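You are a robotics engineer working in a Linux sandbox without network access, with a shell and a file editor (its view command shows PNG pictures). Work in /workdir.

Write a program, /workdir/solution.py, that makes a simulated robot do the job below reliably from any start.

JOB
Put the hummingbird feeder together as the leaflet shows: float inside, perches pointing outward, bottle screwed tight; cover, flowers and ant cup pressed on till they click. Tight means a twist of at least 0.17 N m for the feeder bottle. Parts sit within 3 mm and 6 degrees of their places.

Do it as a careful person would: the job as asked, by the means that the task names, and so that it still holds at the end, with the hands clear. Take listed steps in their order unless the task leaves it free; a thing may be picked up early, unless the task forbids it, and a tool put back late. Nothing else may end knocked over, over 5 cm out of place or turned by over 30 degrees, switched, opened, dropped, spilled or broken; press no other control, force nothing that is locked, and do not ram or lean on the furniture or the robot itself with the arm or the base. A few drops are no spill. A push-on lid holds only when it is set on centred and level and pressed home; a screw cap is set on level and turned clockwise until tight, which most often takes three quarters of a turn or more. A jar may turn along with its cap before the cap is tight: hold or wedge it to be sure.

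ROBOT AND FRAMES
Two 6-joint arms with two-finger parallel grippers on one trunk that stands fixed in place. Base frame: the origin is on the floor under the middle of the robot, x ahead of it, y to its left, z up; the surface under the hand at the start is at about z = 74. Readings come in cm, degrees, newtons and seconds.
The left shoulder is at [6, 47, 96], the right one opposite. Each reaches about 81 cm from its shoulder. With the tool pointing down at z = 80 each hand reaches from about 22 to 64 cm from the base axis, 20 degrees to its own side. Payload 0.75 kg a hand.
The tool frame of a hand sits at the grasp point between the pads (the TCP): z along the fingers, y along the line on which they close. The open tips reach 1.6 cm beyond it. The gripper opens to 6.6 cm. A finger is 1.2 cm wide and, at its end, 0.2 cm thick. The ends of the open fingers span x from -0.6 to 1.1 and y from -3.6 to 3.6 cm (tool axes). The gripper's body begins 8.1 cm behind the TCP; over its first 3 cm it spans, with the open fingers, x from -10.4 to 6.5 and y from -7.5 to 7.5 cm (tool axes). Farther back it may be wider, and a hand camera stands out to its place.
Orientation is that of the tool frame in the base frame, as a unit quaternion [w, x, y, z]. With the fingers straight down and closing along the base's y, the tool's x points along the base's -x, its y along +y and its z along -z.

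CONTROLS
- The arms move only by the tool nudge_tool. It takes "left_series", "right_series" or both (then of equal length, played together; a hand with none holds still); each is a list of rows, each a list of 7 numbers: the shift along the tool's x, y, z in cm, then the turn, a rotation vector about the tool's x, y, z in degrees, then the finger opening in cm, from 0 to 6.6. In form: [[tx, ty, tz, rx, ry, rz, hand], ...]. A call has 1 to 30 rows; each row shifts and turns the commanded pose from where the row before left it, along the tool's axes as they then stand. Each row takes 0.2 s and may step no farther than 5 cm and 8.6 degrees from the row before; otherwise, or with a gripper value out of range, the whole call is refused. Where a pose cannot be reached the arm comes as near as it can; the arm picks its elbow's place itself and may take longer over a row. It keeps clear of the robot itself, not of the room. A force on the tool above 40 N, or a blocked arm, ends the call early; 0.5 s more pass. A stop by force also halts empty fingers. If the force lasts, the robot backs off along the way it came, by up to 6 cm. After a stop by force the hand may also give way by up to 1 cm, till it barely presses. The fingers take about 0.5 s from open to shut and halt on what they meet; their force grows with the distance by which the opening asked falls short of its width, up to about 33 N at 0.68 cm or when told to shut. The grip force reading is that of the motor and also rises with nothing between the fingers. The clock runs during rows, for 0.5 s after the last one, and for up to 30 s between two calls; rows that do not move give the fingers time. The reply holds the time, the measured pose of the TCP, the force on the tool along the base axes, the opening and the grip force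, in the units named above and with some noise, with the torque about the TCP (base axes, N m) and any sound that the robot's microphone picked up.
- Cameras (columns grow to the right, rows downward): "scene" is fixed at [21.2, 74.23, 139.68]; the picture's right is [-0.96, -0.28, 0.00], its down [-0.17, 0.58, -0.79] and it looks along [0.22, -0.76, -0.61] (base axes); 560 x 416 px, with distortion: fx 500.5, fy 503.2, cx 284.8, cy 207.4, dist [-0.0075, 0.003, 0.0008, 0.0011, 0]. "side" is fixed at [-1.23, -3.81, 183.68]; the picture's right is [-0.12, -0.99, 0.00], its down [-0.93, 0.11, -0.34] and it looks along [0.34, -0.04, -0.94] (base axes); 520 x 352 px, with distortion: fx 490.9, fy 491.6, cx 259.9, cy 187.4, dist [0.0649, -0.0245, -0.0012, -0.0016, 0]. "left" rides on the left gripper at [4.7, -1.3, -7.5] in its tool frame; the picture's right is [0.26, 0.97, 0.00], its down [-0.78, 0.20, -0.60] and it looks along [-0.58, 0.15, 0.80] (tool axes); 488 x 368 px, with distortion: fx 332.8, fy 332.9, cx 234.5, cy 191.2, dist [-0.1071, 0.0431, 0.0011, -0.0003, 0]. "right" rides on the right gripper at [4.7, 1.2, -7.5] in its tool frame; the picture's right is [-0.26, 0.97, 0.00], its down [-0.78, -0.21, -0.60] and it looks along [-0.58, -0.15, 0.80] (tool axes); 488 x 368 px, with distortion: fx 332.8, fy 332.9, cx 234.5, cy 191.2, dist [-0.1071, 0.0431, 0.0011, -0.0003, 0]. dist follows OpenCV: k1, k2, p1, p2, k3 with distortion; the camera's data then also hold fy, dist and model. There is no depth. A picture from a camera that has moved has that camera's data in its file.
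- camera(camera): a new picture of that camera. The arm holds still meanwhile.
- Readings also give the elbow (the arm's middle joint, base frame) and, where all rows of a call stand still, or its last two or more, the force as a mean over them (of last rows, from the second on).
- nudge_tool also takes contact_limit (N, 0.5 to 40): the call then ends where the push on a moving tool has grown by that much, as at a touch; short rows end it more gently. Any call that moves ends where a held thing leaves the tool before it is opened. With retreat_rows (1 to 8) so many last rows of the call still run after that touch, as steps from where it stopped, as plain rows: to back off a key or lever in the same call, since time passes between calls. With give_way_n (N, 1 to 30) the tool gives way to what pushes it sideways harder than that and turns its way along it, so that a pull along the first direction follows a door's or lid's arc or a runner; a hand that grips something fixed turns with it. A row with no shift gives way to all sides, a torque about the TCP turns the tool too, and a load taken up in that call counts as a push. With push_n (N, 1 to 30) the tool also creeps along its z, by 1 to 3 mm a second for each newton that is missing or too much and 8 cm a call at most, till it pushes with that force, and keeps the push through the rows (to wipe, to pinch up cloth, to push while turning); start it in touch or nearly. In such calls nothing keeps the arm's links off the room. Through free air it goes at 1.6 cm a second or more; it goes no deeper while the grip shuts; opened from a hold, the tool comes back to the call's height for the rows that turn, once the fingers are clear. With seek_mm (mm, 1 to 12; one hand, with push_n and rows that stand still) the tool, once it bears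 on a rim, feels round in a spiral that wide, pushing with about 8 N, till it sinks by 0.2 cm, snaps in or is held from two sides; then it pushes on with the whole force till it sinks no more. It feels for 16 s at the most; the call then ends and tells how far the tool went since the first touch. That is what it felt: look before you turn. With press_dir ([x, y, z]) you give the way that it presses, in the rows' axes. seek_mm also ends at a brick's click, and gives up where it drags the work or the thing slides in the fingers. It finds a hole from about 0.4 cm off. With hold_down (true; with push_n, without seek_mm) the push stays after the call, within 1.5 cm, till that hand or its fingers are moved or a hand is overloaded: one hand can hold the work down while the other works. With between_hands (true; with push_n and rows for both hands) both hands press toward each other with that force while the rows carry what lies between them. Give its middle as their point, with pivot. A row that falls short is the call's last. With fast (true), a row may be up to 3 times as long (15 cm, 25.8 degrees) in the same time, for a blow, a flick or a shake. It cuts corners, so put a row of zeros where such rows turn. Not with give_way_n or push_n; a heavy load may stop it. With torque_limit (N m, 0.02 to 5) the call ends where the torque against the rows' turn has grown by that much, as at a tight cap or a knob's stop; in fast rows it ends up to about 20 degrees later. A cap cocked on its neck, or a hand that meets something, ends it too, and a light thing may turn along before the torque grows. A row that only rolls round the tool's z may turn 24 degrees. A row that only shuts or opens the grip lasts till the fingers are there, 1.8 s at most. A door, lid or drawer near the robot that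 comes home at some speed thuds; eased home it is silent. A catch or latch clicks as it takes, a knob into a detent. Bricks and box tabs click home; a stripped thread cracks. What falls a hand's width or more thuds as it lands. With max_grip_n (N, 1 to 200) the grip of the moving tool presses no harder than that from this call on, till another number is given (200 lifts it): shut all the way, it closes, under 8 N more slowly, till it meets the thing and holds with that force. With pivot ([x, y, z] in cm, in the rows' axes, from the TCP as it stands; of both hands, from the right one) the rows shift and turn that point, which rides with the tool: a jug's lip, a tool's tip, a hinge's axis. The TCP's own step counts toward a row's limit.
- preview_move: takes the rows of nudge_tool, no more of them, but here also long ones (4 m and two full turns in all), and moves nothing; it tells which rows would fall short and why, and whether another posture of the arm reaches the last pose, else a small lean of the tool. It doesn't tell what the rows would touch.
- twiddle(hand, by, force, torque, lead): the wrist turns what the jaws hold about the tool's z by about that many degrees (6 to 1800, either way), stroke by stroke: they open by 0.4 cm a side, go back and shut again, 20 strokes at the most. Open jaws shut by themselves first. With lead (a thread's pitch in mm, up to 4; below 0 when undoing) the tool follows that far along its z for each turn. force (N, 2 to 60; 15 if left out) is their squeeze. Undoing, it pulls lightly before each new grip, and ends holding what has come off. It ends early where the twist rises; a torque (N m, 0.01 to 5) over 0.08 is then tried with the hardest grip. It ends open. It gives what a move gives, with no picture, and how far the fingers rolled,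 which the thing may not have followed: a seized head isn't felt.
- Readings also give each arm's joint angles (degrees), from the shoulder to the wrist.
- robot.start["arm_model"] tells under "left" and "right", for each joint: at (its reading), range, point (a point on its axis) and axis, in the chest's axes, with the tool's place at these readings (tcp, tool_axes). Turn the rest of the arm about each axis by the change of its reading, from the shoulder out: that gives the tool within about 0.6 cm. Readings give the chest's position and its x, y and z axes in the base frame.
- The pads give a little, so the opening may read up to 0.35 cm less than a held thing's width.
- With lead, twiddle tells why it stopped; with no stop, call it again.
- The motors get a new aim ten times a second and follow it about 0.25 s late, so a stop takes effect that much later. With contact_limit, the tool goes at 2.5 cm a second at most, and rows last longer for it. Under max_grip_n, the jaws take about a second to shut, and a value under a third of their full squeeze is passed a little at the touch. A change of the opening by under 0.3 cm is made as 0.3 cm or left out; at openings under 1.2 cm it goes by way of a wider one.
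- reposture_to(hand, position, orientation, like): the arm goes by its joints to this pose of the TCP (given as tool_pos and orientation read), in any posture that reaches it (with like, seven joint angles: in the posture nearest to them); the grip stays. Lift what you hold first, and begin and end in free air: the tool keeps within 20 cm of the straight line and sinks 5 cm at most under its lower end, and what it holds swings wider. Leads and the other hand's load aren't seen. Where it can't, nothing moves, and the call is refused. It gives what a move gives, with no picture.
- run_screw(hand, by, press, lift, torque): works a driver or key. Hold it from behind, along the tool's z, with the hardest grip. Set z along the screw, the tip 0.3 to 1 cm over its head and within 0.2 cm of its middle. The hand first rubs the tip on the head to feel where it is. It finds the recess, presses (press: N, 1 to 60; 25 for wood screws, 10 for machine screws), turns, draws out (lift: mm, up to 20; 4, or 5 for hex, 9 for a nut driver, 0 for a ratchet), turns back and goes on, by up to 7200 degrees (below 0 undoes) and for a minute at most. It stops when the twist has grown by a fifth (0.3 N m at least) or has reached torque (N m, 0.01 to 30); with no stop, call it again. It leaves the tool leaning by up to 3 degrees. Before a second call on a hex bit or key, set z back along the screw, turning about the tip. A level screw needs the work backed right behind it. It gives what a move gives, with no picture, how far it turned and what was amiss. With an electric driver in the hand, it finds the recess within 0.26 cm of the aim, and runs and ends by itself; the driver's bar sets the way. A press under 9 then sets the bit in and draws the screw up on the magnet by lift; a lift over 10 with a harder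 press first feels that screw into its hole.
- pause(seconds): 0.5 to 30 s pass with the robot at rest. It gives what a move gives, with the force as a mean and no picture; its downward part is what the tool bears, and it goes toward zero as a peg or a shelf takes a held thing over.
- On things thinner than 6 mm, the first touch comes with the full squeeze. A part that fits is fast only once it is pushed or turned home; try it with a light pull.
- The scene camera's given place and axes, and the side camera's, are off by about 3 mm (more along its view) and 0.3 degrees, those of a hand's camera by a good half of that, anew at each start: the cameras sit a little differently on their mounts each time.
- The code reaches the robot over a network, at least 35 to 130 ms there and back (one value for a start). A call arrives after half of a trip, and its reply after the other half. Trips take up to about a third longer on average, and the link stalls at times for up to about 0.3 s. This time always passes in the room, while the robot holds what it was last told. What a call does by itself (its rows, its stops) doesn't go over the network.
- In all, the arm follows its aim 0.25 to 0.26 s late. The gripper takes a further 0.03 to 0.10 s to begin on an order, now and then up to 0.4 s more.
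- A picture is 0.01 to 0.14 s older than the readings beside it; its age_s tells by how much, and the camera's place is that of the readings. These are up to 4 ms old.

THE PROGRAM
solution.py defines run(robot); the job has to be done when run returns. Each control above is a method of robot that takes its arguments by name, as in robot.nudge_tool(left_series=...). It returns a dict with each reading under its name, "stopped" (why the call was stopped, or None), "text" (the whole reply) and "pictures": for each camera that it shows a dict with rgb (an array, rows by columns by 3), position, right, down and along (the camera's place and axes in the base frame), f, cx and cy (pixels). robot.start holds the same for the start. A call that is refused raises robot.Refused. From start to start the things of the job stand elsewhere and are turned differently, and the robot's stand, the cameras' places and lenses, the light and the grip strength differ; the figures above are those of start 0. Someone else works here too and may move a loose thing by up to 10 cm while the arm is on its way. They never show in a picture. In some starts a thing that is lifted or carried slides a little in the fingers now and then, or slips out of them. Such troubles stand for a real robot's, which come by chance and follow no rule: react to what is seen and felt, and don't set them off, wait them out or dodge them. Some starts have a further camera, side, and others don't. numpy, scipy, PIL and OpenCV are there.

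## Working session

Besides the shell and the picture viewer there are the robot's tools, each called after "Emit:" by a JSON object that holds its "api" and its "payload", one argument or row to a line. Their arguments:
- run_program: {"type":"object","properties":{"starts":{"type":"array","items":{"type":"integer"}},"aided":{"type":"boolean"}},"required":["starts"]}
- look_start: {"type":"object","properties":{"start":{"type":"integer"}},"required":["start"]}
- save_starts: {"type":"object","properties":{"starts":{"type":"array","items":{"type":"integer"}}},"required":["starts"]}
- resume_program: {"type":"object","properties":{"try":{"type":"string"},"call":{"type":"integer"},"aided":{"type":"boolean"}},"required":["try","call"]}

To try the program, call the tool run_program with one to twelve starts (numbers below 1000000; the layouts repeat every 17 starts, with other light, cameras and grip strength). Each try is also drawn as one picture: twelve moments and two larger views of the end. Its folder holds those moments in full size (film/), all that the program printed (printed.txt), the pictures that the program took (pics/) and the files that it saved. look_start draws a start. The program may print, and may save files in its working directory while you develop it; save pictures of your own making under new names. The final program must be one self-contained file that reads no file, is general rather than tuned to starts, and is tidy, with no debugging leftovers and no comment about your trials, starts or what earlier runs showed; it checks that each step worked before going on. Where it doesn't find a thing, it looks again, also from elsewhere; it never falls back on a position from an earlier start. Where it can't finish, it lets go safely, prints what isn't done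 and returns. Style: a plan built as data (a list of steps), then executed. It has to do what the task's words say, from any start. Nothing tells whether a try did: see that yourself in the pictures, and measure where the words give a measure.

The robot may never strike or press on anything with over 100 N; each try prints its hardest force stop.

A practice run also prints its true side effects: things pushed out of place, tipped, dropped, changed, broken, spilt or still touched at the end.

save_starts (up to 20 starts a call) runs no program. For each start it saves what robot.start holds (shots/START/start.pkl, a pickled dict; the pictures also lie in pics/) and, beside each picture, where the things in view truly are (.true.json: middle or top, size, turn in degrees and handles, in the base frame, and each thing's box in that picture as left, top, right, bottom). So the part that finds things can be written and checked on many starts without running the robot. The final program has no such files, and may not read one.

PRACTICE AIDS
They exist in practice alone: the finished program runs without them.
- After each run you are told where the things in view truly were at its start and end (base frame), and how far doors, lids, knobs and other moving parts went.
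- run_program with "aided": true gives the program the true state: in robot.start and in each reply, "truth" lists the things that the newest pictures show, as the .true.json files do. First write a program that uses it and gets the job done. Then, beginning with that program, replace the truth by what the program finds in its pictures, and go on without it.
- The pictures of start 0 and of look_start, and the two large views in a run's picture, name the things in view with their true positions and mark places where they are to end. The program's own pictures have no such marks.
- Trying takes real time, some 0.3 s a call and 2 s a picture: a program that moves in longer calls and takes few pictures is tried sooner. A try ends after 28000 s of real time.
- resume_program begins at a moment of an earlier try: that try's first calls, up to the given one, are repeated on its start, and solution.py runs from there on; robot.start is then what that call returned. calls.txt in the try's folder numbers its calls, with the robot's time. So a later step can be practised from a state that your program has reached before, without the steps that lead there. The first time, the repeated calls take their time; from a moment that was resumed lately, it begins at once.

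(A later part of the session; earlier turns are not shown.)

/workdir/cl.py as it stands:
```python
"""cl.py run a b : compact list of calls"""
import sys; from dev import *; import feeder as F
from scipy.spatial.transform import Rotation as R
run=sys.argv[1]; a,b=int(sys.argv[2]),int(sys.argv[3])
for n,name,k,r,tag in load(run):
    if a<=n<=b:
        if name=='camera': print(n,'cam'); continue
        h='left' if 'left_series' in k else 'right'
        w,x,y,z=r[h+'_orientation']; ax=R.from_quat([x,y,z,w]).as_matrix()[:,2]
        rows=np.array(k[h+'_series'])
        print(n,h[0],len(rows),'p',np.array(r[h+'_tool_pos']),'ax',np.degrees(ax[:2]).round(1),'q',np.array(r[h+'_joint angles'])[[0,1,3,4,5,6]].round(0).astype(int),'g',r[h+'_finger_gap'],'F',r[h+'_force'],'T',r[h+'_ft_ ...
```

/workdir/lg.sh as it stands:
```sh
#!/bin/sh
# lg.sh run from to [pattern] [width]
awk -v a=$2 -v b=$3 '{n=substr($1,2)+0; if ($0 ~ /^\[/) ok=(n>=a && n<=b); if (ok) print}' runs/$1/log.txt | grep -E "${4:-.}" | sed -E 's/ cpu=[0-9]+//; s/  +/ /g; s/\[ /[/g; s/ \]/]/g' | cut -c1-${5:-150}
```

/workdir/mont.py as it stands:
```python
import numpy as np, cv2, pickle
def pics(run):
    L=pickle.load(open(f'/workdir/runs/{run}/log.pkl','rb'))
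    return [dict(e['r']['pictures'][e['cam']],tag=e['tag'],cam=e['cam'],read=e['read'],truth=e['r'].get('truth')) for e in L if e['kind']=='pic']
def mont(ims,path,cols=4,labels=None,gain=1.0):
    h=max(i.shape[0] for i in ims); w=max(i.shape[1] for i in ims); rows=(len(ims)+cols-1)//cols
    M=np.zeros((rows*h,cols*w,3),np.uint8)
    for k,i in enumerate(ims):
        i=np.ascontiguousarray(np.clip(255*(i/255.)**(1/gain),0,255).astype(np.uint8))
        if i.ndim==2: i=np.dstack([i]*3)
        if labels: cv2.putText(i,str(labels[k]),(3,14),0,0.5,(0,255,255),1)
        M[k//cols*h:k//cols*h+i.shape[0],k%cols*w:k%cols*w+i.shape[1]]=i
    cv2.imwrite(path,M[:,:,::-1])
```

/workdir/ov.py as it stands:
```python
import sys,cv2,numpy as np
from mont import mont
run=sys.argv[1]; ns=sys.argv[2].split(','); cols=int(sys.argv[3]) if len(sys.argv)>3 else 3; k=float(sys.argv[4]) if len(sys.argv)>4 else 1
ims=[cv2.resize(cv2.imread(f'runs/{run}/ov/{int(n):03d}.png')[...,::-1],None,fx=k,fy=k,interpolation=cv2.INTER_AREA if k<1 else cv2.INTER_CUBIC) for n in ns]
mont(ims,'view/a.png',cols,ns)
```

```bash
cd /workdir && cat src/35_recognition.py; for s in 1 19 20 23 24 25 26 30; do echo s$s; ./lg.sh 021_start$s 0 2000 "ant cup.*ERR" 200 | tail -1; done
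```

```text
# ---------------------------------------------------------------- recognition

ANY_TURN = shift(np.zeros((900, 3)))
ANY_TURN[:, :3, :3] = Rotation.random(900, random_state=1).as_matrix()


def filled(mask):
    contours, _ = cv2.findContours(mask, cv2.RETR_EXTERNAL, cv2.CHAIN_APPROX_SIMPLE)
    return cv2.drawContours(mask.copy(), contours, -1, 1, cv2.FILLED)


def blobs(view, colour, hidden):
    """Connected patches of a colour, as masks."""
    mask = view.coloured(colour) & (1 - hidden)
    count, labels = cv2.connectedComponents(grown(mask, 4 if colour == 'green' else 1))
    areas = np.bincount(labels[mask > 0], minlength=count)
    return [filled(mask & (labels == label)) for label in np.flatnonzero(areas > 40)]


def middle(mask):
    moments = cv2.moments(mask)
    return np.array([moments['m10'], moments['m01']]) / max(moments['m00'], 1e-9)


def overlap(a, b, hidden):
    return np.count_nonzero(a & b & (1 - hidden)) / max(np.count_nonzero((a | b) & (1 - hidden)), 1)


def on_table(kind, poses):
    """The poses raised or lowered till the part touches the table."""
    return shift(np.multiply.outer(TABLE - apply(poses, kind.bulk.points)[..., 2].min(-1), Z)) @ poses


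def levelled(pose):
    """The pose turned the shortest way till its axis is upright."""
    return aligned(pose, axis_of(pose), Z)


def spun_like(kind, pose, before):
    """Of the poses that look the same, the one most like an earlier one; a round part lies with its y level."""
    spins = pose @ about_z(kind.symmetry or 720)
    if not kind.symmetry and abs(pose[2, 2]) < 0.8:
        return spins[spins[:, 2, 0].argmin()]
    return spins[norm(twist_to(spins, before)[:, 3:]).argmin()]


def resting_turns(kind):
    """The ways in which a part can lie on the table, in steps of yaw."""
    turns = []
    for rest in kind.rests:
        level = abs(rest[2, 2]) > 0.99
        span = 360 if not level else 360 / kind.symmetry if kind.symmetry and kind is not COVER else 1
        turns.append(turn(Z, np.arange(0, span, 15)) @ rest)
    return np.concatenate(turns)


def guesses(view, kind, blob, hidden, turns):
    """The few poses on the table, out of these turns, whose silhouettes lie best over the blob."""
    centre, eye = middle(blob), inv(view.camera)
    turns = on_table(kind, turns)
    centres = apply(turns, kind.looks.centre)[:, 0]
    distance = norm(view.on_level(centre, centres[0, 2]) - origin(view.camera))
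    zoom = 24 * distance / (kind.looks.radius * view.lens[0, 0])
    window = np.c_[zoom * np.eye(2), 40 - zoom * centre]
    lens, size = window @ view.lens, np.array([80, 80])
    blob = cv2.warpAffine(blob, window, (80, 80))
    hidden = cv2.warpAffine(hidden, window, (80, 80), borderValue=1)
    aims = np.tile(centre, (len(turns), 1))
    for _ in range(3):
        poses = shift(view.on_level(aims, centres[:, 2]) - centres) @ turns
        shapes = [silhouette(lens, size, eye @ pose, kind.solids) & (1 - hidden) for pose in poses]
        aims += [(middle(blob) - middle(shape)) / zoom * shape.any() for shape in shapes]
    scores = np.array([overlap(shape, blob, hidden) for shape in shapes])
    return [poses[index] for index in np.argsort(-scores)[:3 + len(turns) // 150]
            if scores[index] > max(0.3, scores.max() - 0.12)]


def spun_to_holes(view, kind, pose):
    """The pose turned about its axis so that the part's holes lie on dark spots."""
    poses = pose @ turn(Z, np.arange(-45, 45))
    spots = view.pixels(apply(poses, np.mean(kind.patches['dark'], axis=1)))
    brightness = sample(view.image, spots).sum(-1)
    brightness = np.minimum(brightness / (np.median(brightness, axis=0) + 1), 1.1)
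    return poses[np.where(sample(view.blocked, spots) == 0, brightness, 1).sum(1).argmin()]


def in_sight(view, kind, pose, hidden):
    """The share of a part's outline that is not hidden."""
    points, _ = view.outline(pose, kind.solids)
    return np.mean(sample(hidden, project(view.lens, points)[:, None]) == 0) if len(points) else 0.0


def refine(sights, kind, pose, spread):
    """Fits a part from a rough pose, and scores the result from 0 to 1 by its edges and its colour."""
    view = sights[-1][0]
    reach = int(np.clip(0.2 * kind.looks.radius * view.lens[0, 0] / norm(origin(pose) - origin(view.camera)), 3, 18))
    match = fit(sights, kind, pose, spread, (reach, reach // 2 + 1, reach // 3 + 2, 3, 2))
    if kind is COVER:
        match = fit(sights, kind, spun_to_holes(view, kind, match.pose), spread, (3, 2))
    shapes = [view.covered(match.pose, kind.solids) for view, _ in sights]
    colours = [filled(view.coloured(kind.colour) & grown(shape, reach)) for (view, _), shape in zip(sights, shapes)]
    match.score = (match.share + overlap(np.vstack(shapes), np.vstack(colours), np.vstack([s[1] for s in sights]))) / 2
    match.score -= 0.03 * (match.pose[2, 2] < 0.5 and kind is not BOTTLE)
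    return match


def best_of(matches):
    return max(matches, key=lambda match: match.score, default=Match(None, None, 0, 0))


def candidates(view, kind, hidden, allowed):
    """The blobs that are of the size of this kind of part and lie where `allowed` says."""
    found = []
    for blob in blobs(view, kind.colour, hidden):
        spot = view.on_level(middle(blob), TABLE + kind.looks.centre[2])
        size = np.sqrt(blob.sum() / np.pi) * norm(spot - origin(view.camera)) / view.lens[0, 0] / kind.looks.radius
        if 0.15 < size < 1.35 and allowed(spot):
            found.append(blob)
    return found


def recognise(sights, kind, blob, spread=RESTING, turns=None):
    """The best match of a part to a blob of the last of the sights."""
    view, hidden = sights[-1]
    poses = guesses(view, kind, blob, hidden, resting_turns(kind) if turns is None else turns)
    return best_of(refine(sights, kind, pose, spread) for pose in poses)


# ---------------------------------------------------------------- the table seen from above

CELL = 0.4
MAP = grid(np.arange(12, 92, CELL), np.arange(-84, 84, CELL), [TABLE]).reshape(200, 420, 3)


def from_above(views, height, measure):
    """The mean of a measure of the pictures, laid out on a level plane over the table."""
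    total = count = 0
    for view in views:
        pixels = view.pixels(MAP + height * Z)
        seen = sample(view.blocked, pixels) == 0
        total, count = total + seen * measure(sample(view.image, pixels)), count + seen
    return np.float32(total / np.maximum(count, 1))


def step_along(image, axis):
    return np.roll(image, -2, axis) - np.roll(image, 2, axis)


def find_table(views):
    """The lowest and the highest x and y of the table top, which is greyer than all round it."""
    def warmth(image):
        return (image[..., 0] - image[..., 2]) / (image.max(2) + 12)

    xs, ys = MAP[:, 0, 0], MAP[0, :, 1]
    tint = from_above(views, 0, warmth)
    ahead = np.clip(step_along(tint, 0), -0.1, 0.1)[:, np.abs(ys) < 60].mean(1)
    aside = np.median(np.clip(step_along(tint, 1), -0.3, 0.3)[(xs > 30) & (xs < 66)], 0)
    near = np.where((xs > 16) & (xs < 42), ahead, 0)
    far, right, left = ahead * ((xs > 58) & (xs < 90)), aside * (np.abs(ys + 63.5) < 18.5), aside * (np.abs(ys - 63.5) < 18.5)
    return (np.array([xs[near.argmin()] if near.min() < -0.05 else 18, ys[right.argmin()] if right.min() < -0.05 else -80]),
            np.array([xs[far.argmax()] if far.max() > 0.02 else 90, ys[left.argmax()] if left.max() > 0.05 else 80]))


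def find_leaflet(views, wall):
    """The leaflet's board, found by the step to white along its lower edge."""
    steps = from_above(views, 0.2, lambda image: np.clip(step_along(np.log(image.min(2) + 10), 0), -0.2, 0.5))
    steps[(MAP[..., 0] < 42) | (MAP[..., 0] > wall - 5)] = 0
    best, along = (-np.inf,), np.arange(-62, 63)
    for yaw in range(-24, 25):
        line = np.zeros((61, 125), np.float32)
        cells = np.int32(np.round(np.outer(along, turn(Z, yaw)[:2, 1]))) + [30, 62]
        line[cells[:, 0], cells[:, 1]] = np.where(np.abs(along) * CELL < 21, 1, -1)
        score = cv2.filter2D(steps, -1, line, borderType=cv2.BORDER_CONSTANT)
        best = max(best, (score.max(), yaw, score.argmax()))
    foot = shift(MAP.reshape(-1, 3)[best[2]]) @ turn(Z, best[1])
    return fixture('leaflet', (-0.3, 2), (-21.7, 21.7), (0, 31), foot @ turn(Y, 29.7))


def find_blocks(views, parts, allowed):
    """The wooden blocks on the table, on which parts may lie."""
    tan = np.uint8(from_above(views, 1.7, lambda image: has_colour(image, 'tan')) > 0.55)
    tan, blocks = cv2.morphologyEx(tan, cv2.MORPH_OPEN, np.ones((3, 3))), []
    for contour in (contour for mask in (cv2.morphologyEx(tan, cv2.MORPH_CLOSE, np.ones((7, 7))), tan)
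                    for contour in cv2.findContours(mask, cv2.RETR_EXTERNAL, cv2.CHAIN_APPROX_SIMPLE)[0]):
        centre, size, yaw = cv2.minAreaRect(np.float32(MAP[contour[:, 0, 1], contour[:, 0, 0], :2]))
        spot = np.array([*centre, TABLE])
        if min(size) > 2.5 and 5 < max(size) < 25 and allowed(spot) and all(block.distance(spot[None]) > 1 for block in blocks):
            pose = shift(spot) @ turn(Z, yaw + 90 * (size[1] > size[0]))
            sights = [(view, view.hiding(parts)) for view in views if in_sight(view, BLOCKS[2], pose, view.blocked) > 0.2]
            tries = [(kind, pose @ shift(along * X)) for kind in BLOCKS[:2] for along in (-1.5, 0, 1.5)]
            if max(size) < 12:
                tries = [(BLOCKS[2], shift(ahead * X) @ pose @ turn(Z, yaw)) for ahead in (0, 2.5) for yaw in (0, 30, 60)]
            fits = [(kind, refine(sights, kind, start, RESTING)) for kind, start in tries if sights]
            kind, match = max(fits, key=lambda entry: entry[1].score, default=(None, best_of([])))
            if match.score > 0.45:
                blocks.append(Thing(kind, match.pose))
    return blocks
s1
s19
[738 t=955] locate ant cup False [0. 0. 0. -0. 0. -0.] score 0.00 share 0.00 pts 0 ERR [23.8 -21.8 70.1] tilt 10/138
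s20
[688 t=906] locate ant cup True [-0.01 -0.06 -0. -3.7 -1.64 -1.03] score 0.71 share 0.48 pts 151 ERR [0.3 0.1 1.6] tilt 11/141
s23
s24
[746 t=1007] locate ant cup False [0. 0. 0. -0. 0. -0.] score 0.00 share 0.00 pts 0 ERR [-14.6 -11.7 -14.7] tilt 31/4
s25
[877 t=1094] locate ant cup False [0. 0. 0. -0. -0. -0.] score 0.00 share 0.00 pts 0 ERR [30.5 -31.5 74.2] tilt 6/0
s26
[669 t=977] locate ant cup False [0. 0. 0. 0. 0. -0.] score 0.00 share 0.00 pts 0 ERR [15.4 12.7 0.3] tilt 8/0
s30
[614 t=824] measure_held ant cup 0.95/84 [0.01 0.02 -0.03 0.11 -0.14 -0.11] ERR [-0.6 0.1 0.1] tilt 0/0
```

```bash
cd /workdir && cat src/30_vision.py
```

```text
# ---------------------------------------------------------------- pictures

CONTRAST = {'red': (1, -0.6, -0.4), 'pink': (1, -0.6, -0.4), 'green': (-0.8, 0.7, -0.2), 'yellow': (0.5, 0.5, -1),
            'tan': (1, 0, -1), 'white': (1 / 3, 1 / 3, 1 / 3), 'dark': (-1 / 3, -1 / 3, -1 / 3)}
RESTING = np.array([1.5, 1.5, 0.03, 0.2, 0.2, 15])
KNOWN = np.array([1.5, 1.5, 0.08, 1, 1, 15])
LOOSE = np.array([1.5, 1.5, 1.5, 8, 8, 15])
LEVEL = np.array([0.4, 0.4, 0.08, 0.15, 0.15, 2])
SEATED = np.array([0.06, 0.06, 0.06, 1, 1, 2])
HELD = np.array([0.1, 0.1, 0.1, 1.5, 1.5, 2])
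SLID = np.array([0.4, 0.1, 0.4, 2, 6, 2])


def has_colour(pixels, colour):
    red, green, blue = np.moveaxis(pixels, -1, 0)
    level = np.maximum(np.maximum(red, green), blue) + 12
    warm, cool = (red - green) / level, (green - blue) / level
    if colour == 'red':
        return (warm > 0.3) & (cool < 0.15)
    if colour == 'pink':
        return (warm > 0.06) & (cool < 0.06) | (level > 250)
    if colour == 'green':
        return (cool - warm > 0.2) & (warm < -0.08) & (cool > 0.03)
    if colour == 'yellow':
        return (warm > 0) & (warm < 0.42) & (cool > 0.36)
    if colour == 'tan':
        return (warm > 0) & (warm + cool > 0.2) & (cool > 0.1) & (cool < 0.42)
    return (np.abs(warm) < 0.13) & (np.abs(cool) < 0.13) & (np.abs(warm + cool) < 0.22)


def sample(image, spots):
    spots = spots.astype(np.float32)
    return cv2.remap(image, spots[..., 0], spots[..., 1], cv2.INTER_LINEAR, borderMode=cv2.BORDER_REPLICATE)


def project(lens, points):
    """Pixels of points given in the camera's frame."""
    return points[..., :2] / np.maximum(points[..., 2:], 0.5) * lens[[0, 1], [0, 1]] + lens[:2, 2]


def silhouette(lens, size, pose, solids):
    """The pixels covered by solids that have this pose in the camera's frame."""
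    mask = np.zeros(size[::-1], np.uint8)
    for solid in solids:
        corners = np.clip(project(lens, apply(pose, solid)), -4000, 4000)
        cv2.fillConvexPoly(mask, cv2.convexHull(np.int32(np.round(corners * 16))), 1, shift=4)
    return mask


def grown(mask, pixels):
    return cv2.dilate(mask, cv2.getStructuringElement(cv2.MORPH_ELLIPSE, (2 * pixels + 1,) * 2))


def finger_mask(arm, gap):
    fingers = [np.vstack([finger(gap, side, z) for z in (PAD[2], -4.5, -6.2)]) for side in (-1, 1)]
    bumps = [box((0, 2.6), side * (gap / 2 + np.array([0, 2.2])), (-6.2, -4.4)) for side in (-1, 1)]
    return grown(silhouette(arm.lens, arm.picture_size, inv(arm.eye), fingers + bumps), 5)


class View:
    """A picture of a hand camera, freed of distortion and colour cast."""

    def __init__(self, arm, data):
        self.arm, self.lens, self.size = arm, arm.lens, arm.picture_size
        camera = pose_from([data['right'], data['down'], data['along']], data['position'])
        self.q = arm.angles(camera @ inv(arm.mount))
        maps = cv2.initUndistortRectifyMap(self.lens, np.array(data['dist'], float), None, self.lens,
                                           tuple(map(int, self.size)), cv2.CV_32FC1)
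        self.image = cv2.remap(cv2.GaussianBlur(data['rgb'] / arm.cast, (0, 0), 0.6), *maps, cv2.INTER_LINEAR)
        self.masks, self.blocked = {}, finger_mask(arm, arm.gap)
        self.blocked[:3] = self.blocked[-3:] = self.blocked[:, :3] = self.blocked[:, -3:] = 1

    @property
    def camera(self):
        return self.arm.tool(self.q) @ self.arm.eye

    def pixels(self, points):
        return project(self.lens, apply(inv(self.camera), points))

    def on_level(self, pixels, height):
        """Where the rays through these pixels meet a level plane."""
        camera = self.camera
        rays = np.concatenate([pixels, np.ones_like(pixels[..., :1])], -1) @ inv(self.lens).T @ camera[:3, :3].T
        return origin(camera) + rays * ((height - camera[2, 3]) / np.minimum(rays[..., 2], -1e-3))[..., None]

    def coloured(self, colour):
        """The pixels of a colour; white is grey that is clearly brighter than the table round it."""
        if colour not in self.masks:
            mask = has_colour(self.image, colour)
            if colour == 'white':
                light = self.image.mean(2)
                table = np.where(mask & (self.blocked == 0), light, np.nan)[::4, ::4]
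                table = np.uint8(np.nan_to_num(table, nan=np.nanmedian(np.r_[table.ravel(), 60])).clip(0, 255))
                span = int(np.clip(1.1 * self.lens[0, 0] / (self.camera[2, 3] - TABLE), 8, 60))
                mask &= light > 1.25 * cv2.resize(cv2.medianBlur(table, 2 * span + 1), light.shape[::-1])
            self.masks[colour] = cv2.morphologyEx(np.uint8(mask), cv2.MORPH_OPEN, np.ones((3, 3), np.uint8))
        return self.masks[colour]

    def covered(self, pose, solids):
        return silhouette(self.lens, self.size, inv(self.camera) @ pose, solids)

    def hiding(self, things, margin=3):
        """The pixels taken up by the fingers and these things."""
        mask = np.zeros_like(self.blocked)
        for thing in things:
            mask |= self.covered(thing.pose, thing.kind.bulk.solids)
        return grown(mask, margin) | self.blocked

    def outline(self, pose, solids):
        """Points along the outline of the solids, in the camera's frame, with their outward normals in the picture."""
        pose, points, normals = inv(self.camera) @ pose, [], []
        for solid in solids:
            corners = apply(pose, solid)
            pixels = project(self.lens, corners)
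            order = cv2.convexHull(pixels.astype(np.float32), returnPoints=False).ravel()
            order = np.r_[order, order[0]]
            sides = np.diff(pixels[order], axis=0)
            lengths = np.r_[0, np.cumsum(norm(sides))]
            marks = np.arange(1, lengths[-1], max(2.5, lengths[-1] / 400))
            points.append(np.transpose([np.interp(marks, lengths, values) for values in corners[order].T]))
            normals.append(unit(sides[:, ::-1] * [1, -1])[np.searchsorted(lengths, marks) - 1])
        points, normals = np.vstack(points), np.vstack(normals)
        if not len(points):
            return points, normals
        beyond = (project(self.lens, points) + 2 * normals)[:, None]
        keep = sample(silhouette(self.lens, self.size, pose, solids), beyond)[:, 0] == 0
        return points[keep], normals[keep]

    def edges(self, pixels, normals, colour, reach):
        """How far outward from each pixel the colour ends, and whether such an edge is there."""
        steps = np.arange(-reach - 3, reach + 3.1, 0.5)
        strip = sample(self.image, pixels[:, None] + normals[:, None] * steps[:, None])
        level = strip @ np.float32(CONTRAST[colour])
        drop = level[:, 4:-8] - level[:, 8:-4]
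        if colour == 'dark':
            drop *= level[:, 2:-10] > 0.65 * level[:, 10:-2]
        elif colour != 'white':
            inside = has_colour(strip, colour)
            shaded = inside | (strip.max(-1) < 12)
            drop *= (shaded[:, 2:-10] | shaded[:, 4:-8]) & ~(inside[:, 10:-2] & inside[:, 12:])
        steps = steps[6:-6]
        best = np.clip((drop * np.exp(-0.5 * (steps / reach) ** 2)).argmax(1), 1, len(steps) - 2)
        rows = np.arange(len(best))
        before, at, after = (np.abs(level[rows, best + k + 5] - level[rows, best + k + 7]) for k in (-1, 0, 1))
        fine = np.clip(0.5 * (before - after) / np.minimum(before - 2 * at + after, -1e-6), -1.5, 1.5)
        return steps[best] + 0.5 * fine, drop[rows, best] > 3

    def misfit(self, kind, pose, hidden, reach):
        """The picture's edges against a model: how they move with its pose, their offsets and which were found."""
        camera, result = self.camera, [np.zeros((0, 8))]
        for colour, solids in ((kind.colour, kind.solids), *kind.patches.items()):
            points, normals = self.outline(pose, solids)
            if not len(points) or colour == 'dark' and axis_of(pose) @ unit(origin(camera) - origin(pose)) < 0.3:
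                continue
            pixels = project(self.lens, points)
            offsets, found = self.edges(pixels, normals, colour, reach)
            free = sample(hidden, np.stack([pixels, pixels + normals * (offsets * found)[:, None]], 1)).max(1) == 0
            slope = np.c_[normals, -(normals * points[:, :2]).sum(1) / points[:, 2]] * self.lens[0, 0] / points[:, 2:]
            slope = slope @ camera[:3, :3].T
            lever = np.radians(np.cross(apply(camera, points) - origin(pose), slope))
            result.append(np.c_[slope, lever, offsets, found][free])
        return np.vstack(result)


@dataclass
class Match:
    """A fitted pose, how firmly the edges fix it, and the share and number of edge points that agree."""
    pose: np.ndarray
    firmness: np.ndarray
    share: float
    points: int
    score: float = 0.0


def fit(sights, kind, pose, spread, reaches=(8, 5, 3, 2, 2), axes=np.eye(3), worth=np.inf):
    """Fits a model to the edges in (view, hidden pixels) pairs.

    `spread` tells how far it may stray along and about the `axes`; the edges count as `worth` points at the most.
    """
    start, both = pose, np.kron(np.eye(2), axes)
    prior = both @ np.diag(1 / np.square(spread)) @ both.T
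    for reach in reaches:
        rows = np.vstack([view.misfit(kind, pose, hidden, reach) for view, hidden in sights])
        slopes, offsets, found, step = rows[:, :6], rows[:, 6], rows[:, 7], np.zeros(6)
        for _ in range(4):
            weights = found / (1 + ((offsets - slopes @ step) / max(reach / 3, 0.6)) ** 2) / max(reach / 3, 1) ** 2
            weights *= min(1, worth / (found.sum() + 1))
            firmness = (slopes.T * weights) @ slopes
            step = np.linalg.solve(firmness + prior, (slopes.T * weights) @ offsets - prior @ twist_to(start, pose))
        pose = twisted(pose, step)
    agree = int((found * (np.abs(offsets - slopes @ step) < 1.2)).sum())
    return Match(pose, firmness, agree / max(len(rows), 1), agree)


def remove_cast(arm, views):
    """Balances a camera's colours so that the table in front of the robot is grey."""
    spots = grid(np.arange(32, 48), np.arange(-40, 50), [TABLE])[:, None]
    pixels = np.vstack([sample(view.image, view.pixels(spots))[sample(view.blocked, view.pixels(spots)) == 0]
                        for view in views]) + 1
    cast = np.median(pixels / pixels.mean(1, keepdims=True), axis=0)
    arm.cast = arm.cast * cast
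    for view in views:
        view.image /= cast
```

```bash
cd /workdir && ./lg.sh 021_start20 640 2000 "STEP|MOVE|PRINT|locate|grip|send" 170 | head -30; ./lg.sh 021_start26 620 2000 "STEP|MOVE|PRINT|send" 170; ./lg.sh 021_start24 640 2000 "STEP|MOVE|PRINT|send|grip" 170
```

```text
[663 t=872] MOVE next_move 1.8 ant cup right w 4.6 tilts 0 0 from [40.61 -24.64 74.93] up [0. 0. 1.] to [50.79 -42.18 88.91] 
[665 t=880] locate ant cup True [-0.34 0.85 0. 0.03 -0.02 0.13] score 0.64 share 0.43 pts 59 ERR [0.3 0.5 0.4] tilt 0/143
[668 t=882] locate ant cup True [0.2 -0.16 1.29 9.7 0.78 -0.04] score 0.84 share 0.71 pts 247 ERR [0.5 0. 1.7] tilt 10/143
[668 t=882] MOVE next_move 1.3 ant cup right w 4.6 tilts 2 8 from [40.48 -24.1 76.21] up [-0.02 0.17 0.99] to [50.79 -42.18 88.91] 
[671 t=891] locate ant cup True [-0.07 0.01 0. -0.4 -2.95 -0.33] score 0.80 share 0.64 pts 93 ERR [0.3 0.1 1.7] tilt 10/143
[674 t=893] locate ant cup True [0.04 -0.02 0. -1.02 -3.69 -0.89] score 0.77 share 0.58 pts 184 ERR [0.2 0.1 1.7] tilt 10/143
[677 t=897] grip right 2.66 [1.1 1.5 6.] 31.0
[681 t=901] PRINT the fingers missed the ant cup
[683 t=902] locate ant cup True [-0.8 -0.29 -0.11 -0.38 -1.3 -0.09] score 0.76 share 0.58 pts 75 ERR [0.3 0. 1.6] tilt 11/141
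[683 t=902] MOVE next_move 1.2 ant cup right w 4.6 tilts 7 8 from [39.52 -24.37 76.09] up [0.12 0.15 0.98] to [50.79 -42.18 88.91] 
[685 t=904] locate ant cup True [0.1 -0.07 -0.06 -1.78 -2.12 -0.68] score 0.75 share 0.55 pts 76 ERR [0.3 -0. 1.6] tilt 11/141
[688 t=906] locate ant cup True [-0.01 -0.06 -0. -3.7 -1.64 -1.03] score 0.71 share 0.48 pts 151 ERR [0.3 0.1 1.6] tilt 11/141
[690 t=909] grip right 2.61 [0.2 0.3 10.6] 31.1
[694 t=914] PRINT the fingers missed the ant cup
[634 t=912] MOVE next_move 2.6 ant cup left w 4.6 tilts 7 7 from [53.48 28.21 74.93] up [-0. -0. 1.] to [40.85 19.66 88.95] 
[650 t=941] PRINT the ant cup is not between the fingers as it should be
[669 t=977] PRINT the ant cup is not where it was
[672 t=897] MOVE next_move 2.3 ant cup right w 4.6 tilts 7 7 from [46.57 -5. 74.93] up [-0. -0. 1.] to [55.64 -45.39 89.14] 
[679 t=908] grip right 4.48 [-2.4 -3.1 0.5] 32.8
[700 t=930] send right 2 {} gap 4.48 F [-6.2, 0.5, 19.0] T [0.08, -0.15, -0.02] {'heard': 'snap, pop'}
[727 t=969] PRINT the feeder is not where it was
[728 t=971] grip right 0.0 [-0.2 -0.8 0.2] 25.3
[746 t=1007] PRINT the ant cup is not where it was
```

```bash
cd /workdir && ./lg.sh 021_start24 672 730 . 330 | head -30; python cl.py 021_start24 690 706 | cut -c1-170
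```

```text
[672 t=897] MOVE next_move 2.3 ant cup right w 4.6 tilts 7 7 from [46.57 -5. 74.93] up [-0. -0. 1.] to [55.64 -45.39 89.14] 
[674 t=903] locate ant cup True [-0.12 0.01 0.16 0.01 0.05 -0.06] score 0.97 share 0.97 pts 148 ERR [-0.4 0.1 0.2] tilt 0/0
[677 t=905] locate ant cup True [-0. 0.01 -0.01 -0.04 0.16 0.24] score 0.97 share 0.96 pts 316 ERR [-0.4 0.1 0.1] tilt 0/0
[679 t=908] grip right 4.48 [-2.4 -3.1 0.5] 32.8
[681 t=909] measure_held ant cup 0.95/143 [0.03 -0.03 0.03 0.12 -0.26 -0.46] ERR [-0.4 0.1 0.2] tilt 0/0
[683 t=914] measure_held ant cup 1.00/61 [0.03 0.03 -0.02 -0.25 0.07 -0.12] ERR [-0.3 0.2 0.3] tilt 8/9
[683 t=914] locate feeder True [0.11 -0.04 -0.22 -0.07 0.04 0.39] score 0.85 share 0.84 pts 61 ERR [-0.2 0.1 0.1] tilt 0/0
[686 t=917] measure_held ant cup 0.92/88 [-0.02 -0.02 -0. -0.16 -0.14 0.01] ERR [-0.3 0.2 0.3] tilt 0/1
[686 t=917] locate feeder False [0. 0. -0.06 0.02 -0.03 0.] score 0.90 share 0.92 pts 44 ERR [-0.2 0.1 0.] tilt 0/0
[700 t=930] send right 2 {} gap 4.48 F [-6.2, 0.5, 19.0] T [0.08, -0.15, -0.02] {'heard': 'snap, pop'}
[707 t=936] SINK 0.15 snapped 0 0:0.03,-0.00,1.18/2 0:0.03,0.04,1.12/2 1:-0.01,0.04,0.81/2 1:-0.01,0.04,0.42/3 1:0.14,0.04,0.37/11 5:0.15,0.05,0.35/15 8:0.13,0.05,0.34/14 12:0.16,0.05,0.32/18 15:0.19,0.04,0.24/19 15:0.22,0.03,0.21/24 19:0.23,0.02,0.20/28 22:0.24,0.01,0.20/30 26:0.25,0.01,0.19/31 29:0.24,0.02,0.16/31 33:0.25,0.02
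[710 t=938] measure_held ant cup 0.73/93 [0.04 -0.02 0.02 -0.37 0.06 -0.05] ERR [-0.4 0.2 0.3] tilt 7/7
[710 t=938] locate feeder False [0. 0. 0. -0. 0. -0.] score 0.33 share 0.24 pts 29 ERR [-0.5 0.2 0.] tilt 0/0
[713 t=943] locate feeder False [0. 0. -0. 0. -0. 0.] score 0.64 share 0.45 pts 44 ERR [-0.5 0.2 0.] tilt 0/0
[713 t=943] locate feeder False [0. 0. 0. -0. 0. -0.] score 0.64 share 0.44 pts 43 ERR [-0.5 0.2 0.] tilt 0/0
[715 t=947] locate feeder False [0. 0. -0. 0. -0. -0.] score 0.55 share 0.37 pts 29 ERR [-0.5 0.2 0.] tilt 0/0
[715 t=947] locate feeder False [0. 0. 0. -0. 0. -0.] score 0.54 share 0.36 pts 29 ERR [-0.5 0.2 0.] tilt 0/0
[717 t=949] locate feeder False [0. 0. -0. 0. -0. -0.] score 0.56 share 0.33 pts 32 ERR [-0.5 0.2 0.] tilt 0/0
[717 t=949] locate feeder False [0. 0. 0. -0. 0. -0.] score 0.57 share 0.34 pts 33 ERR [-0.5 0.2 0.] tilt 0/0
[719 t=955] locate feeder False [0. 0. -0. 0. -0. -0.] score 0.68 share 0.55 pts 43 ERR [-0.5 0.2 0.] tilt 0/0
[719 t=955] locate feeder False [0. 0. 0. -0. 0. -0.] score 0.67 share 0.53 pts 43 ERR [-0.5 0.2 0.] tilt 0/0
[721 t=959] locate feeder False [0. 0. -0. 0. -0. -0.] score 0.56 share 0.41 pts 36 ERR [-0.5 0.2 0.] tilt 0/0
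[721 t=959] locate feeder False [0. 0. 0. -0. 0. 0.] score 0.56 share 0.41 pts 36 ERR [-0.5 0.2 0.] tilt 0/0
[723 t=962] locate feeder False [0. 0. -0. 0. -0. -0.] score 0.45 share 0.32 pts 31 ERR [-0.5 0.2 0.] tilt 0/0
[723 t=962] locate feeder False [0. 0. 0. -0. 0. -0.] score 0.46 share 0.33 pts 32 ERR [-0.5 0.2 0.] tilt 0/0
[725 t=966] locate feeder False [0. 0. -0. 0. -0. -0.] score 0.64 share 0.49 pts 41 ERR [-0.5 0.2 0.] tilt 0/0
[725 t=966] locate feeder False [0. 0. 0. -0. 0. -0.] score 0.63 share 0.46 pts 37 ERR [-0.5 0.2 0.] tilt 0/0
[727 t=969] locate feeder False [0. 0. -0. 0. -0. 0.] score 0.59 share 0.39 pts 39 ERR [-0.5 0.2 0.] tilt 0/0
[727 t=969] locate feeder False [0. 0. 0. -0. 0. -0.] score 0.59 share 0.39 pts 41 ERR [-0.5 0.2 0.] tilt 0/0
[727 t=969] PRINT the feeder is not where it was
690 r 1 p [ 56.22 -45.65  92.16] ax [ 0.9 -8.3] q [ 5 32 71 -9 77 95] g 4.48 F [2.7, 1.1, -0.4] T [-0.04, 0.04, -0.02]  
691 r 1 p [ 56.22 -45.65  92.16] ax [ 0.9 -8.3] q [ 5 32 71 -9 77 95] g 4.48 F [2.4, 0.2, -0.3] T [-0.03, 0.05, 0.01]  
692 r 2 p [ 56.19 -45.61  91.86] ax [ 1.  -8.2] q [ 5 32 71 -8 77 94] g 4.48 F [-1.3, -0.6, 1.5] T [0.01, -0.01, 0.02]  
693 r 2 p [ 56.19 -45.57  91.8 ] ax [ 1.  -8.2] q [ 5 32 71 -8 77 95] g 4.48 F [-0.8, 1.0, 2.4] T [0.01, 0.08, -0.01]  
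694 r 2 p [ 56.16 -45.56  91.49] ax [ 0.7 -8.4] q [ 5 32 72 -9 77 95] g 4.48 F [-0.4, 0.8, 1.5] T [0.01, 0.05, -0.03]  
695 r 2 p [ 56.16 -45.56  91.1 ] ax [ 0.7 -8.4] q [ 5 32 72 -9 76 95] g 4.48 F [-1.9, 0.1, 3.1] T [0.06, 0.01, -0.01]  
696 r 2 p [ 56.3  -45.55  91.05] ax [ 1.1 -8.5] q [ 5 32 72 -9 76 95] g 4.48 F [-2.6, 0.6, 10.7] T [0.04, 0.07, -0.02]  
697 r 2 p [ 56.3  -45.55  91.03] ax [ 1.3 -8.2] q [ 5 32 72 -9 75 95] g 4.48 F [-2.0, 0.8, 15.3] T [-0.06, 0.16, -0.01]  
698 r 2 p [ 56.29 -45.55  91.02] ax [ 0.9 -8.3] q [ 5 32 72 -9 76 95] g 4.48 F [-4.0, 0.7, 14.1] T [0.03, -0.12, -0.04]  
699 r 2 p [ 56.32 -45.55  91.  ] ax [ 1.1 -8.3] q [ 5 32 72 -9 76 95] g 4.48 F [-5.6, 0.8, 17.8] T [0.03, 0.15, -0.01]  
700 r 2 p [ 56.35 -45.56  90.92] ax [ 1.1 -8.3] q [ 5 32 72 -9 76 95] g 4.48 F [-6.2, 0.5, 19.0] T [0.08, -0.15, -0.02] snap, pop 
701 r 2 p [ 56.38 -45.57  90.89] ax [ 1.1 -8.4] q [ 5 32 72 -9 75 95] g 4.48 F [-6.8, 1.0, 24.1] T [0.09, 0.11, 0.01]  
702 r 2 p [ 56.39 -45.58  90.88] ax [ 1.1 -8.4] q [ 5 32 72 -9 75 95] g 4.48 F [-6.6, 0.0, 28.0] T [0.07, 0.23, -0.05]  
703 r 2 p [ 56.39 -45.58  90.88] ax [ 1.2 -8.5] q [ 5 32 72 -9 75 95] g 4.48 F [-6.0, 0.4, 29.6] T [0.02, 0.21, 0.0]  
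704 r 2 p [ 56.4  -45.58  90.87] ax [ 1.2 -8.5] q [ 5 32 72 -9 75 95] g 4.48 F [-7.8, -0.3, 30.9] T [0.01, 0.11, 0.0]  
705 r 2 p [ 56.39 -45.58  90.84] ax [ 1.3 -8.2] q [ 5 32 72 -9 75 95] g 4.48 F [-8.1, 0.2, 31.3] T [0.0, 0.07, 0.04]  
706 r 2 p [ 56.4  -45.58  90.83] ax [ 1.3 -8.2] q [ 5 32 72 -9 75 95] g 4.48 F [-7.4, -0.4, 36.8] T [0.01, 0.23, -0.02]  
```

```bash
cd /workdir && python ov.py 021_start24 686,710,713,719,721,725 3; tail -40 runs/021_start24/printed.txt | cut -c1-200; python cl.py 021_start24 706 712 | cut -c1-170
```

```text
CRASH press the ant cup on           ^^^^^^^^^^^^^^^^^^^^^^^^^^^^
RuntimeError: enough

706 r 2 p [ 56.4  -45.58  90.83] ax [ 1.3 -8.2] q [ 5 32 72 -9 75 95] g 4.48 F [-7.4, -0.4, 36.8] T [0.01, 0.23, -0.02]  
707 r 2 p [ 56.41 -45.58  90.93] ax [ 1.3 -8.2] q [ 5 32 72 -9 75 95] g 4.48 F [-5.9, 0.3, 7.2] T [-0.07, -0.06, 0.02]  
708 r 3 p [ 56.46 -45.6   93.2 ] ax [ 0.9 -8.3] q [ 5 32 69 -9 80 94] g 4.48 F [0.8, -0.4, -3.1] T [0.0, -0.05, 0.02]  
709 r 1 p [ 58.8  -46.75  95.25] ax [  6.8 -11.7] q [  5  32  65 -13  77  97] g 4.48 F [-2.0, 0.1, -1.8] T [0.07, 0.08, -0.05]  
710 cam
711 r 1 p [ 58.86 -46.77  95.28] ax [  7.  -11.8] q [  5  32  65 -13  77  97] g 6.58 F [-1.3, 0.3, -0.1] T [0.03, 0.07, -0.01]  
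712 r 11 p [ 54.4  -35.06  86.58] ax [ 2.2 14.6] q [ 8 32 83 16 62 62] g 6.58 F [0.4, -0.2, 1.4] T [0.01, 0.06, 0.06]  
```

View /workdir/view/a.png

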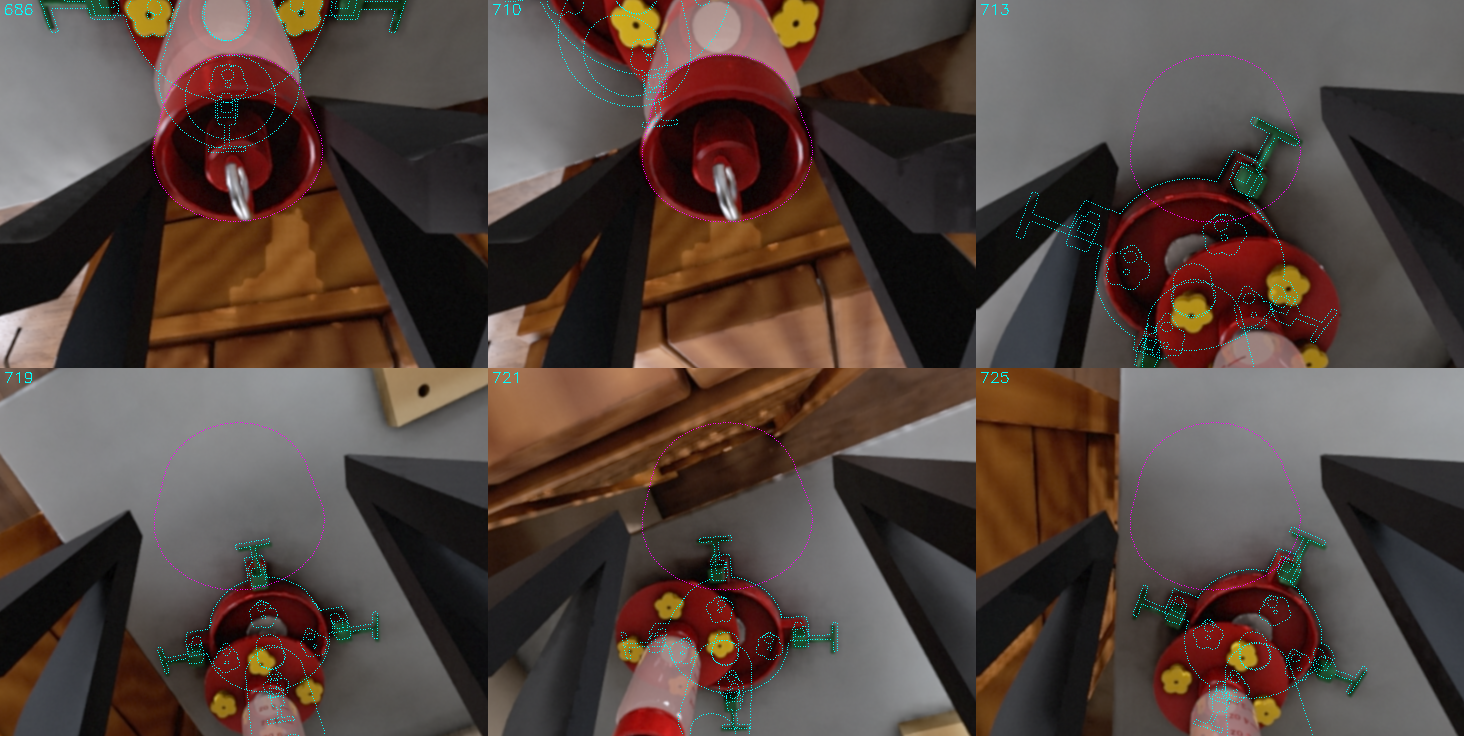

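```bash
cd /workdir && grep -l "pop" runs/*/log.txt; for f in $(grep -l "pop" runs/*/log.txt); do echo $f; grep -n "pop" $f | cut -c1-200 | head -8; done; cat e1.py | head -70
```

```text
runs/016_start13/log.txt
runs/017_start14/log.txt
runs/017_start3/log.txt
runs/020_start7/log.txt
runs/021_start24/log.txt
runs/016_start13/log.txt
198:[542 t=698 cpu=44]   send left 24 {'torque_limit': 0.12} gap 5.02 F [0.8, -2.7, 13.8] T [-0.08, -0.11, 0.02] {'heard': 'pop'}
runs/017_start14/log.txt
59:[200 t=294 cpu=21]   send left 4 {} gap 5.05 F [-6.0, 5.2, 17.6] T [-0.03, -0.6, 0.02] {'heard': 'pop'}
60:[200 t=294 cpu=21] EXP roll F [-6.   5.2 17.6] T [-0.03 -0.6   0.02] p [ 0.04 -0.68 13.63] tilt 1.0 q6 -111 gap 5.05 pop 
runs/017_start3/log.txt
58:[177 t=262 cpu=23]   send left 2 {} gap 5.04 F [-1.0, 2.6, 17.0] T [-0.19, 0.7, -0.03] {'heard': 'pop'}
59:[177 t=262 cpu=23] EXP push 20 F [-1.   2.6 17. ] T [-0.19  0.7  -0.03] p [ 0.45  0.03 13.9 ] tilt 3.8 q6 -160 gap 5.04 pop 
runs/020_start7/log.txt
94:[327 t=435 cpu=36]   send right 1 {} gap 5.0 F [3.0, -0.7, 8.2] T [0.04, -0.08, -0.02] {'heard': 'pop'}
runs/021_start24/log.txt
230:[700 t=930 cpu=58]   send right 2 {} gap 4.48 F [-6.2, 0.5, 19.0] T [0.08, -0.15, -0.02] {'heard': 'snap, pop'}
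from exp import *
def go(robot):
    P=Proxy(robot); instrument(Assembler,P); S=Assembler(P); F.print=lambda *a:P.note('PRINT',*a)
    me=int(os.getcwd().split('start')[1])
    try:
        for i in (0,1,2,13):
            P.note('STEP',i)
            if not carry_out(P,S,PLAN[i]): P.note('FAILED'); return
        state.save(F,S,f'state_{P.n}.pkl',14); P.note('READY')
        test(P,S,me)
    except Exception: P.note(traceback.format_exc()); print('CRASH')
def test(P,S,me):
    feeder,bottle=S.feeder,S.mounted(BOTTLE)[0]
    arm=min(S.arms,key=lambda a:distance_from(a,feeder.centre)); S.use(arm); arm.opening=arm.gap=OPEN; arm.tip=np.zeros(3)
    def grasp(h):
        tools=bottle.pose@shift(h*Z)@about_z(72)@DOWN
        return tools[np.nan_to_num(np.abs(arm.solve(tools)[:,5]+158),nan=999).argmin()]
    def say(*a): P.note('EXP',*a,'F',arm.force,'T',arm.torque,'p',origin(arm.pose)-origin(feeder.pose),'tilt %.1f'%angle_between(axis_of(arm.pose),-Z),'q6 %.0f'%arm.q[5],'gap',arm.gap,arm.reply.get('heard') or '',(arm.reply['stopped'] or '')[:20])
    def look():
        S.go(arm,S.side_step(arm,shift(HOVER*Z)@grasp(10.2),apply(feeder.pose,FEEDER_MARKS)))
        if not S.locate(feeder,[S.photograph(arm)]): S.inspect(arm,feeder)
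    def grab(h,off=0):
        look(); S.go_to(arm,shift(HOVER*Z)@grasp(10.2)); g=grasp(h)@shift(off*X); arm.slide(g); arm.settle(g,.08); say('at'); arm.grip(0); say('gripped')
    def drop():
        arm.lean(arm.pose,0); arm.grip(OPEN); arm.slide(shift((feeder.pose[2,3]+19.5-arm.pose[2,3])*Z)@arm.pose)
    def roll(n,step=12,**k):
        r=arm.send(np.tile([0,0,0,0,0,step],(n,1)),**k); arm.aim[5]=arm.q[5]; return r
    def press(f):
        for x in np.arange(3,f+.1,3): arm.lean(arm.pose,x)
    def turns(h,push,off=0,chunks=6):
        grab(h,off); press(push); say('pressed',push)
        for _ in range(chunks):
            roll(4); say('roll'); S.screwed+=48
            if 'pop' in str(arm.reply.get('heard')): return True
        drop(); bottle.place=shift(-.3*min(S.screwed,900)/360*Z)@BOTTLE_IN_NECK.seats[0]
    def tilt(h,axis):
        grab(h); g=arm.pose; arm.slide(shift(.6*Z)@g@turn(axis,4)); say('tilted')
        arm.lean(shift(-.3*Z)@arm.pose,0); say('down')
        for f in range(2,27,2):
            arm.lean(arm.pose,f); say('push',f)
            if 'pop' in str(arm.reply.get('heard')): return True
        drop()
    if me==3: tilt(10.2,X) or tilt(10.2,Y) or turns(10.2,15,.3)
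    if me==9: turns(6,6) or tilt(6,X) or tilt(6,Y) or turns(6,15,.3)
    if me==14: turns(10.2,9,.25) or turns(10.2,12,.25) or turns(10.2,15,.25)
    if me==11: turns(6,9,.25) or turns(6,12,.25) or turns(6,15,.25)
    if me==0: turns(10.2,0) or turns(10.2,3) or turns(10.2,3) or turns(10.2,6,chunks=2) or tilt(10.2,X)
    if me==4: turns(6,0) or turns(6,3) or turns(6,3) or turns(6,6,chunks=2) or tilt(6,X)
    if arm.opening==0: drop()
    look()
```

```bash
cd /workdir && cat cl.py; for r in 018 019 020 021; do for d in runs/${r}_*; do n=$(grep -n "STEP 15" $d/log.txt | head -1 | cut -d: -f1); [ -n "$n" ] && echo $d $(tail -n +$n $d/log.txt | grep -E "SINK.*snapped 1" | cut -c1-12); done; done
```

```text
"""cl.py run a b : compact list of calls"""
import sys; from dev import *; import feeder as F
from scipy.spatial.transform import Rotation as R
run=sys.argv[1]; a,b=int(sys.argv[2]),int(sys.argv[3])
for n,name,k,r,tag in load(run):
    if a<=n<=b:
        if name=='camera': print(n,'cam'); continue
        h='left' if 'left_series' in k else 'right'
        w,x,y,z=r[h+'_orientation']; ax=R.from_quat([x,y,z,w]).as_matrix()[:,2]
        rows=np.array(k[h+'_series'])
        print(n,h[0],len(rows),'p',np.array(r[h+'_tool_pos']),'ax',np.degrees(ax[:2]).round(1),'q',np.array(r[h+'_joint angles'])[[0,1,3,4,5,6]].round(0).astype(int),'g',r[h+'_finger_gap'],'F',r[h+'_force'],'T',r[h+'_ft_torque'],r.get('heard') or '',(r['stopped'] or '')[:22])
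runs/019_start0 [861 t=1143
runs/019_start12 [1312 t=1566
runs/019_start2 [1091 t=1313
runs/020_start10 [641 t=813 c
runs/020_start11 [688 t=947 c
runs/020_start14 [562 t=745 c
runs/020_start15 [873 t=1154
runs/020_start16 [569 t=776 c
runs/020_start4 [563 t=755 c
runs/020_start5 [1161 t=1502
runs/021_start19
runs/021_start20
runs/021_start24
runs/021_start25
runs/021_start26
runs/021_start30 [633 t=841 c
```

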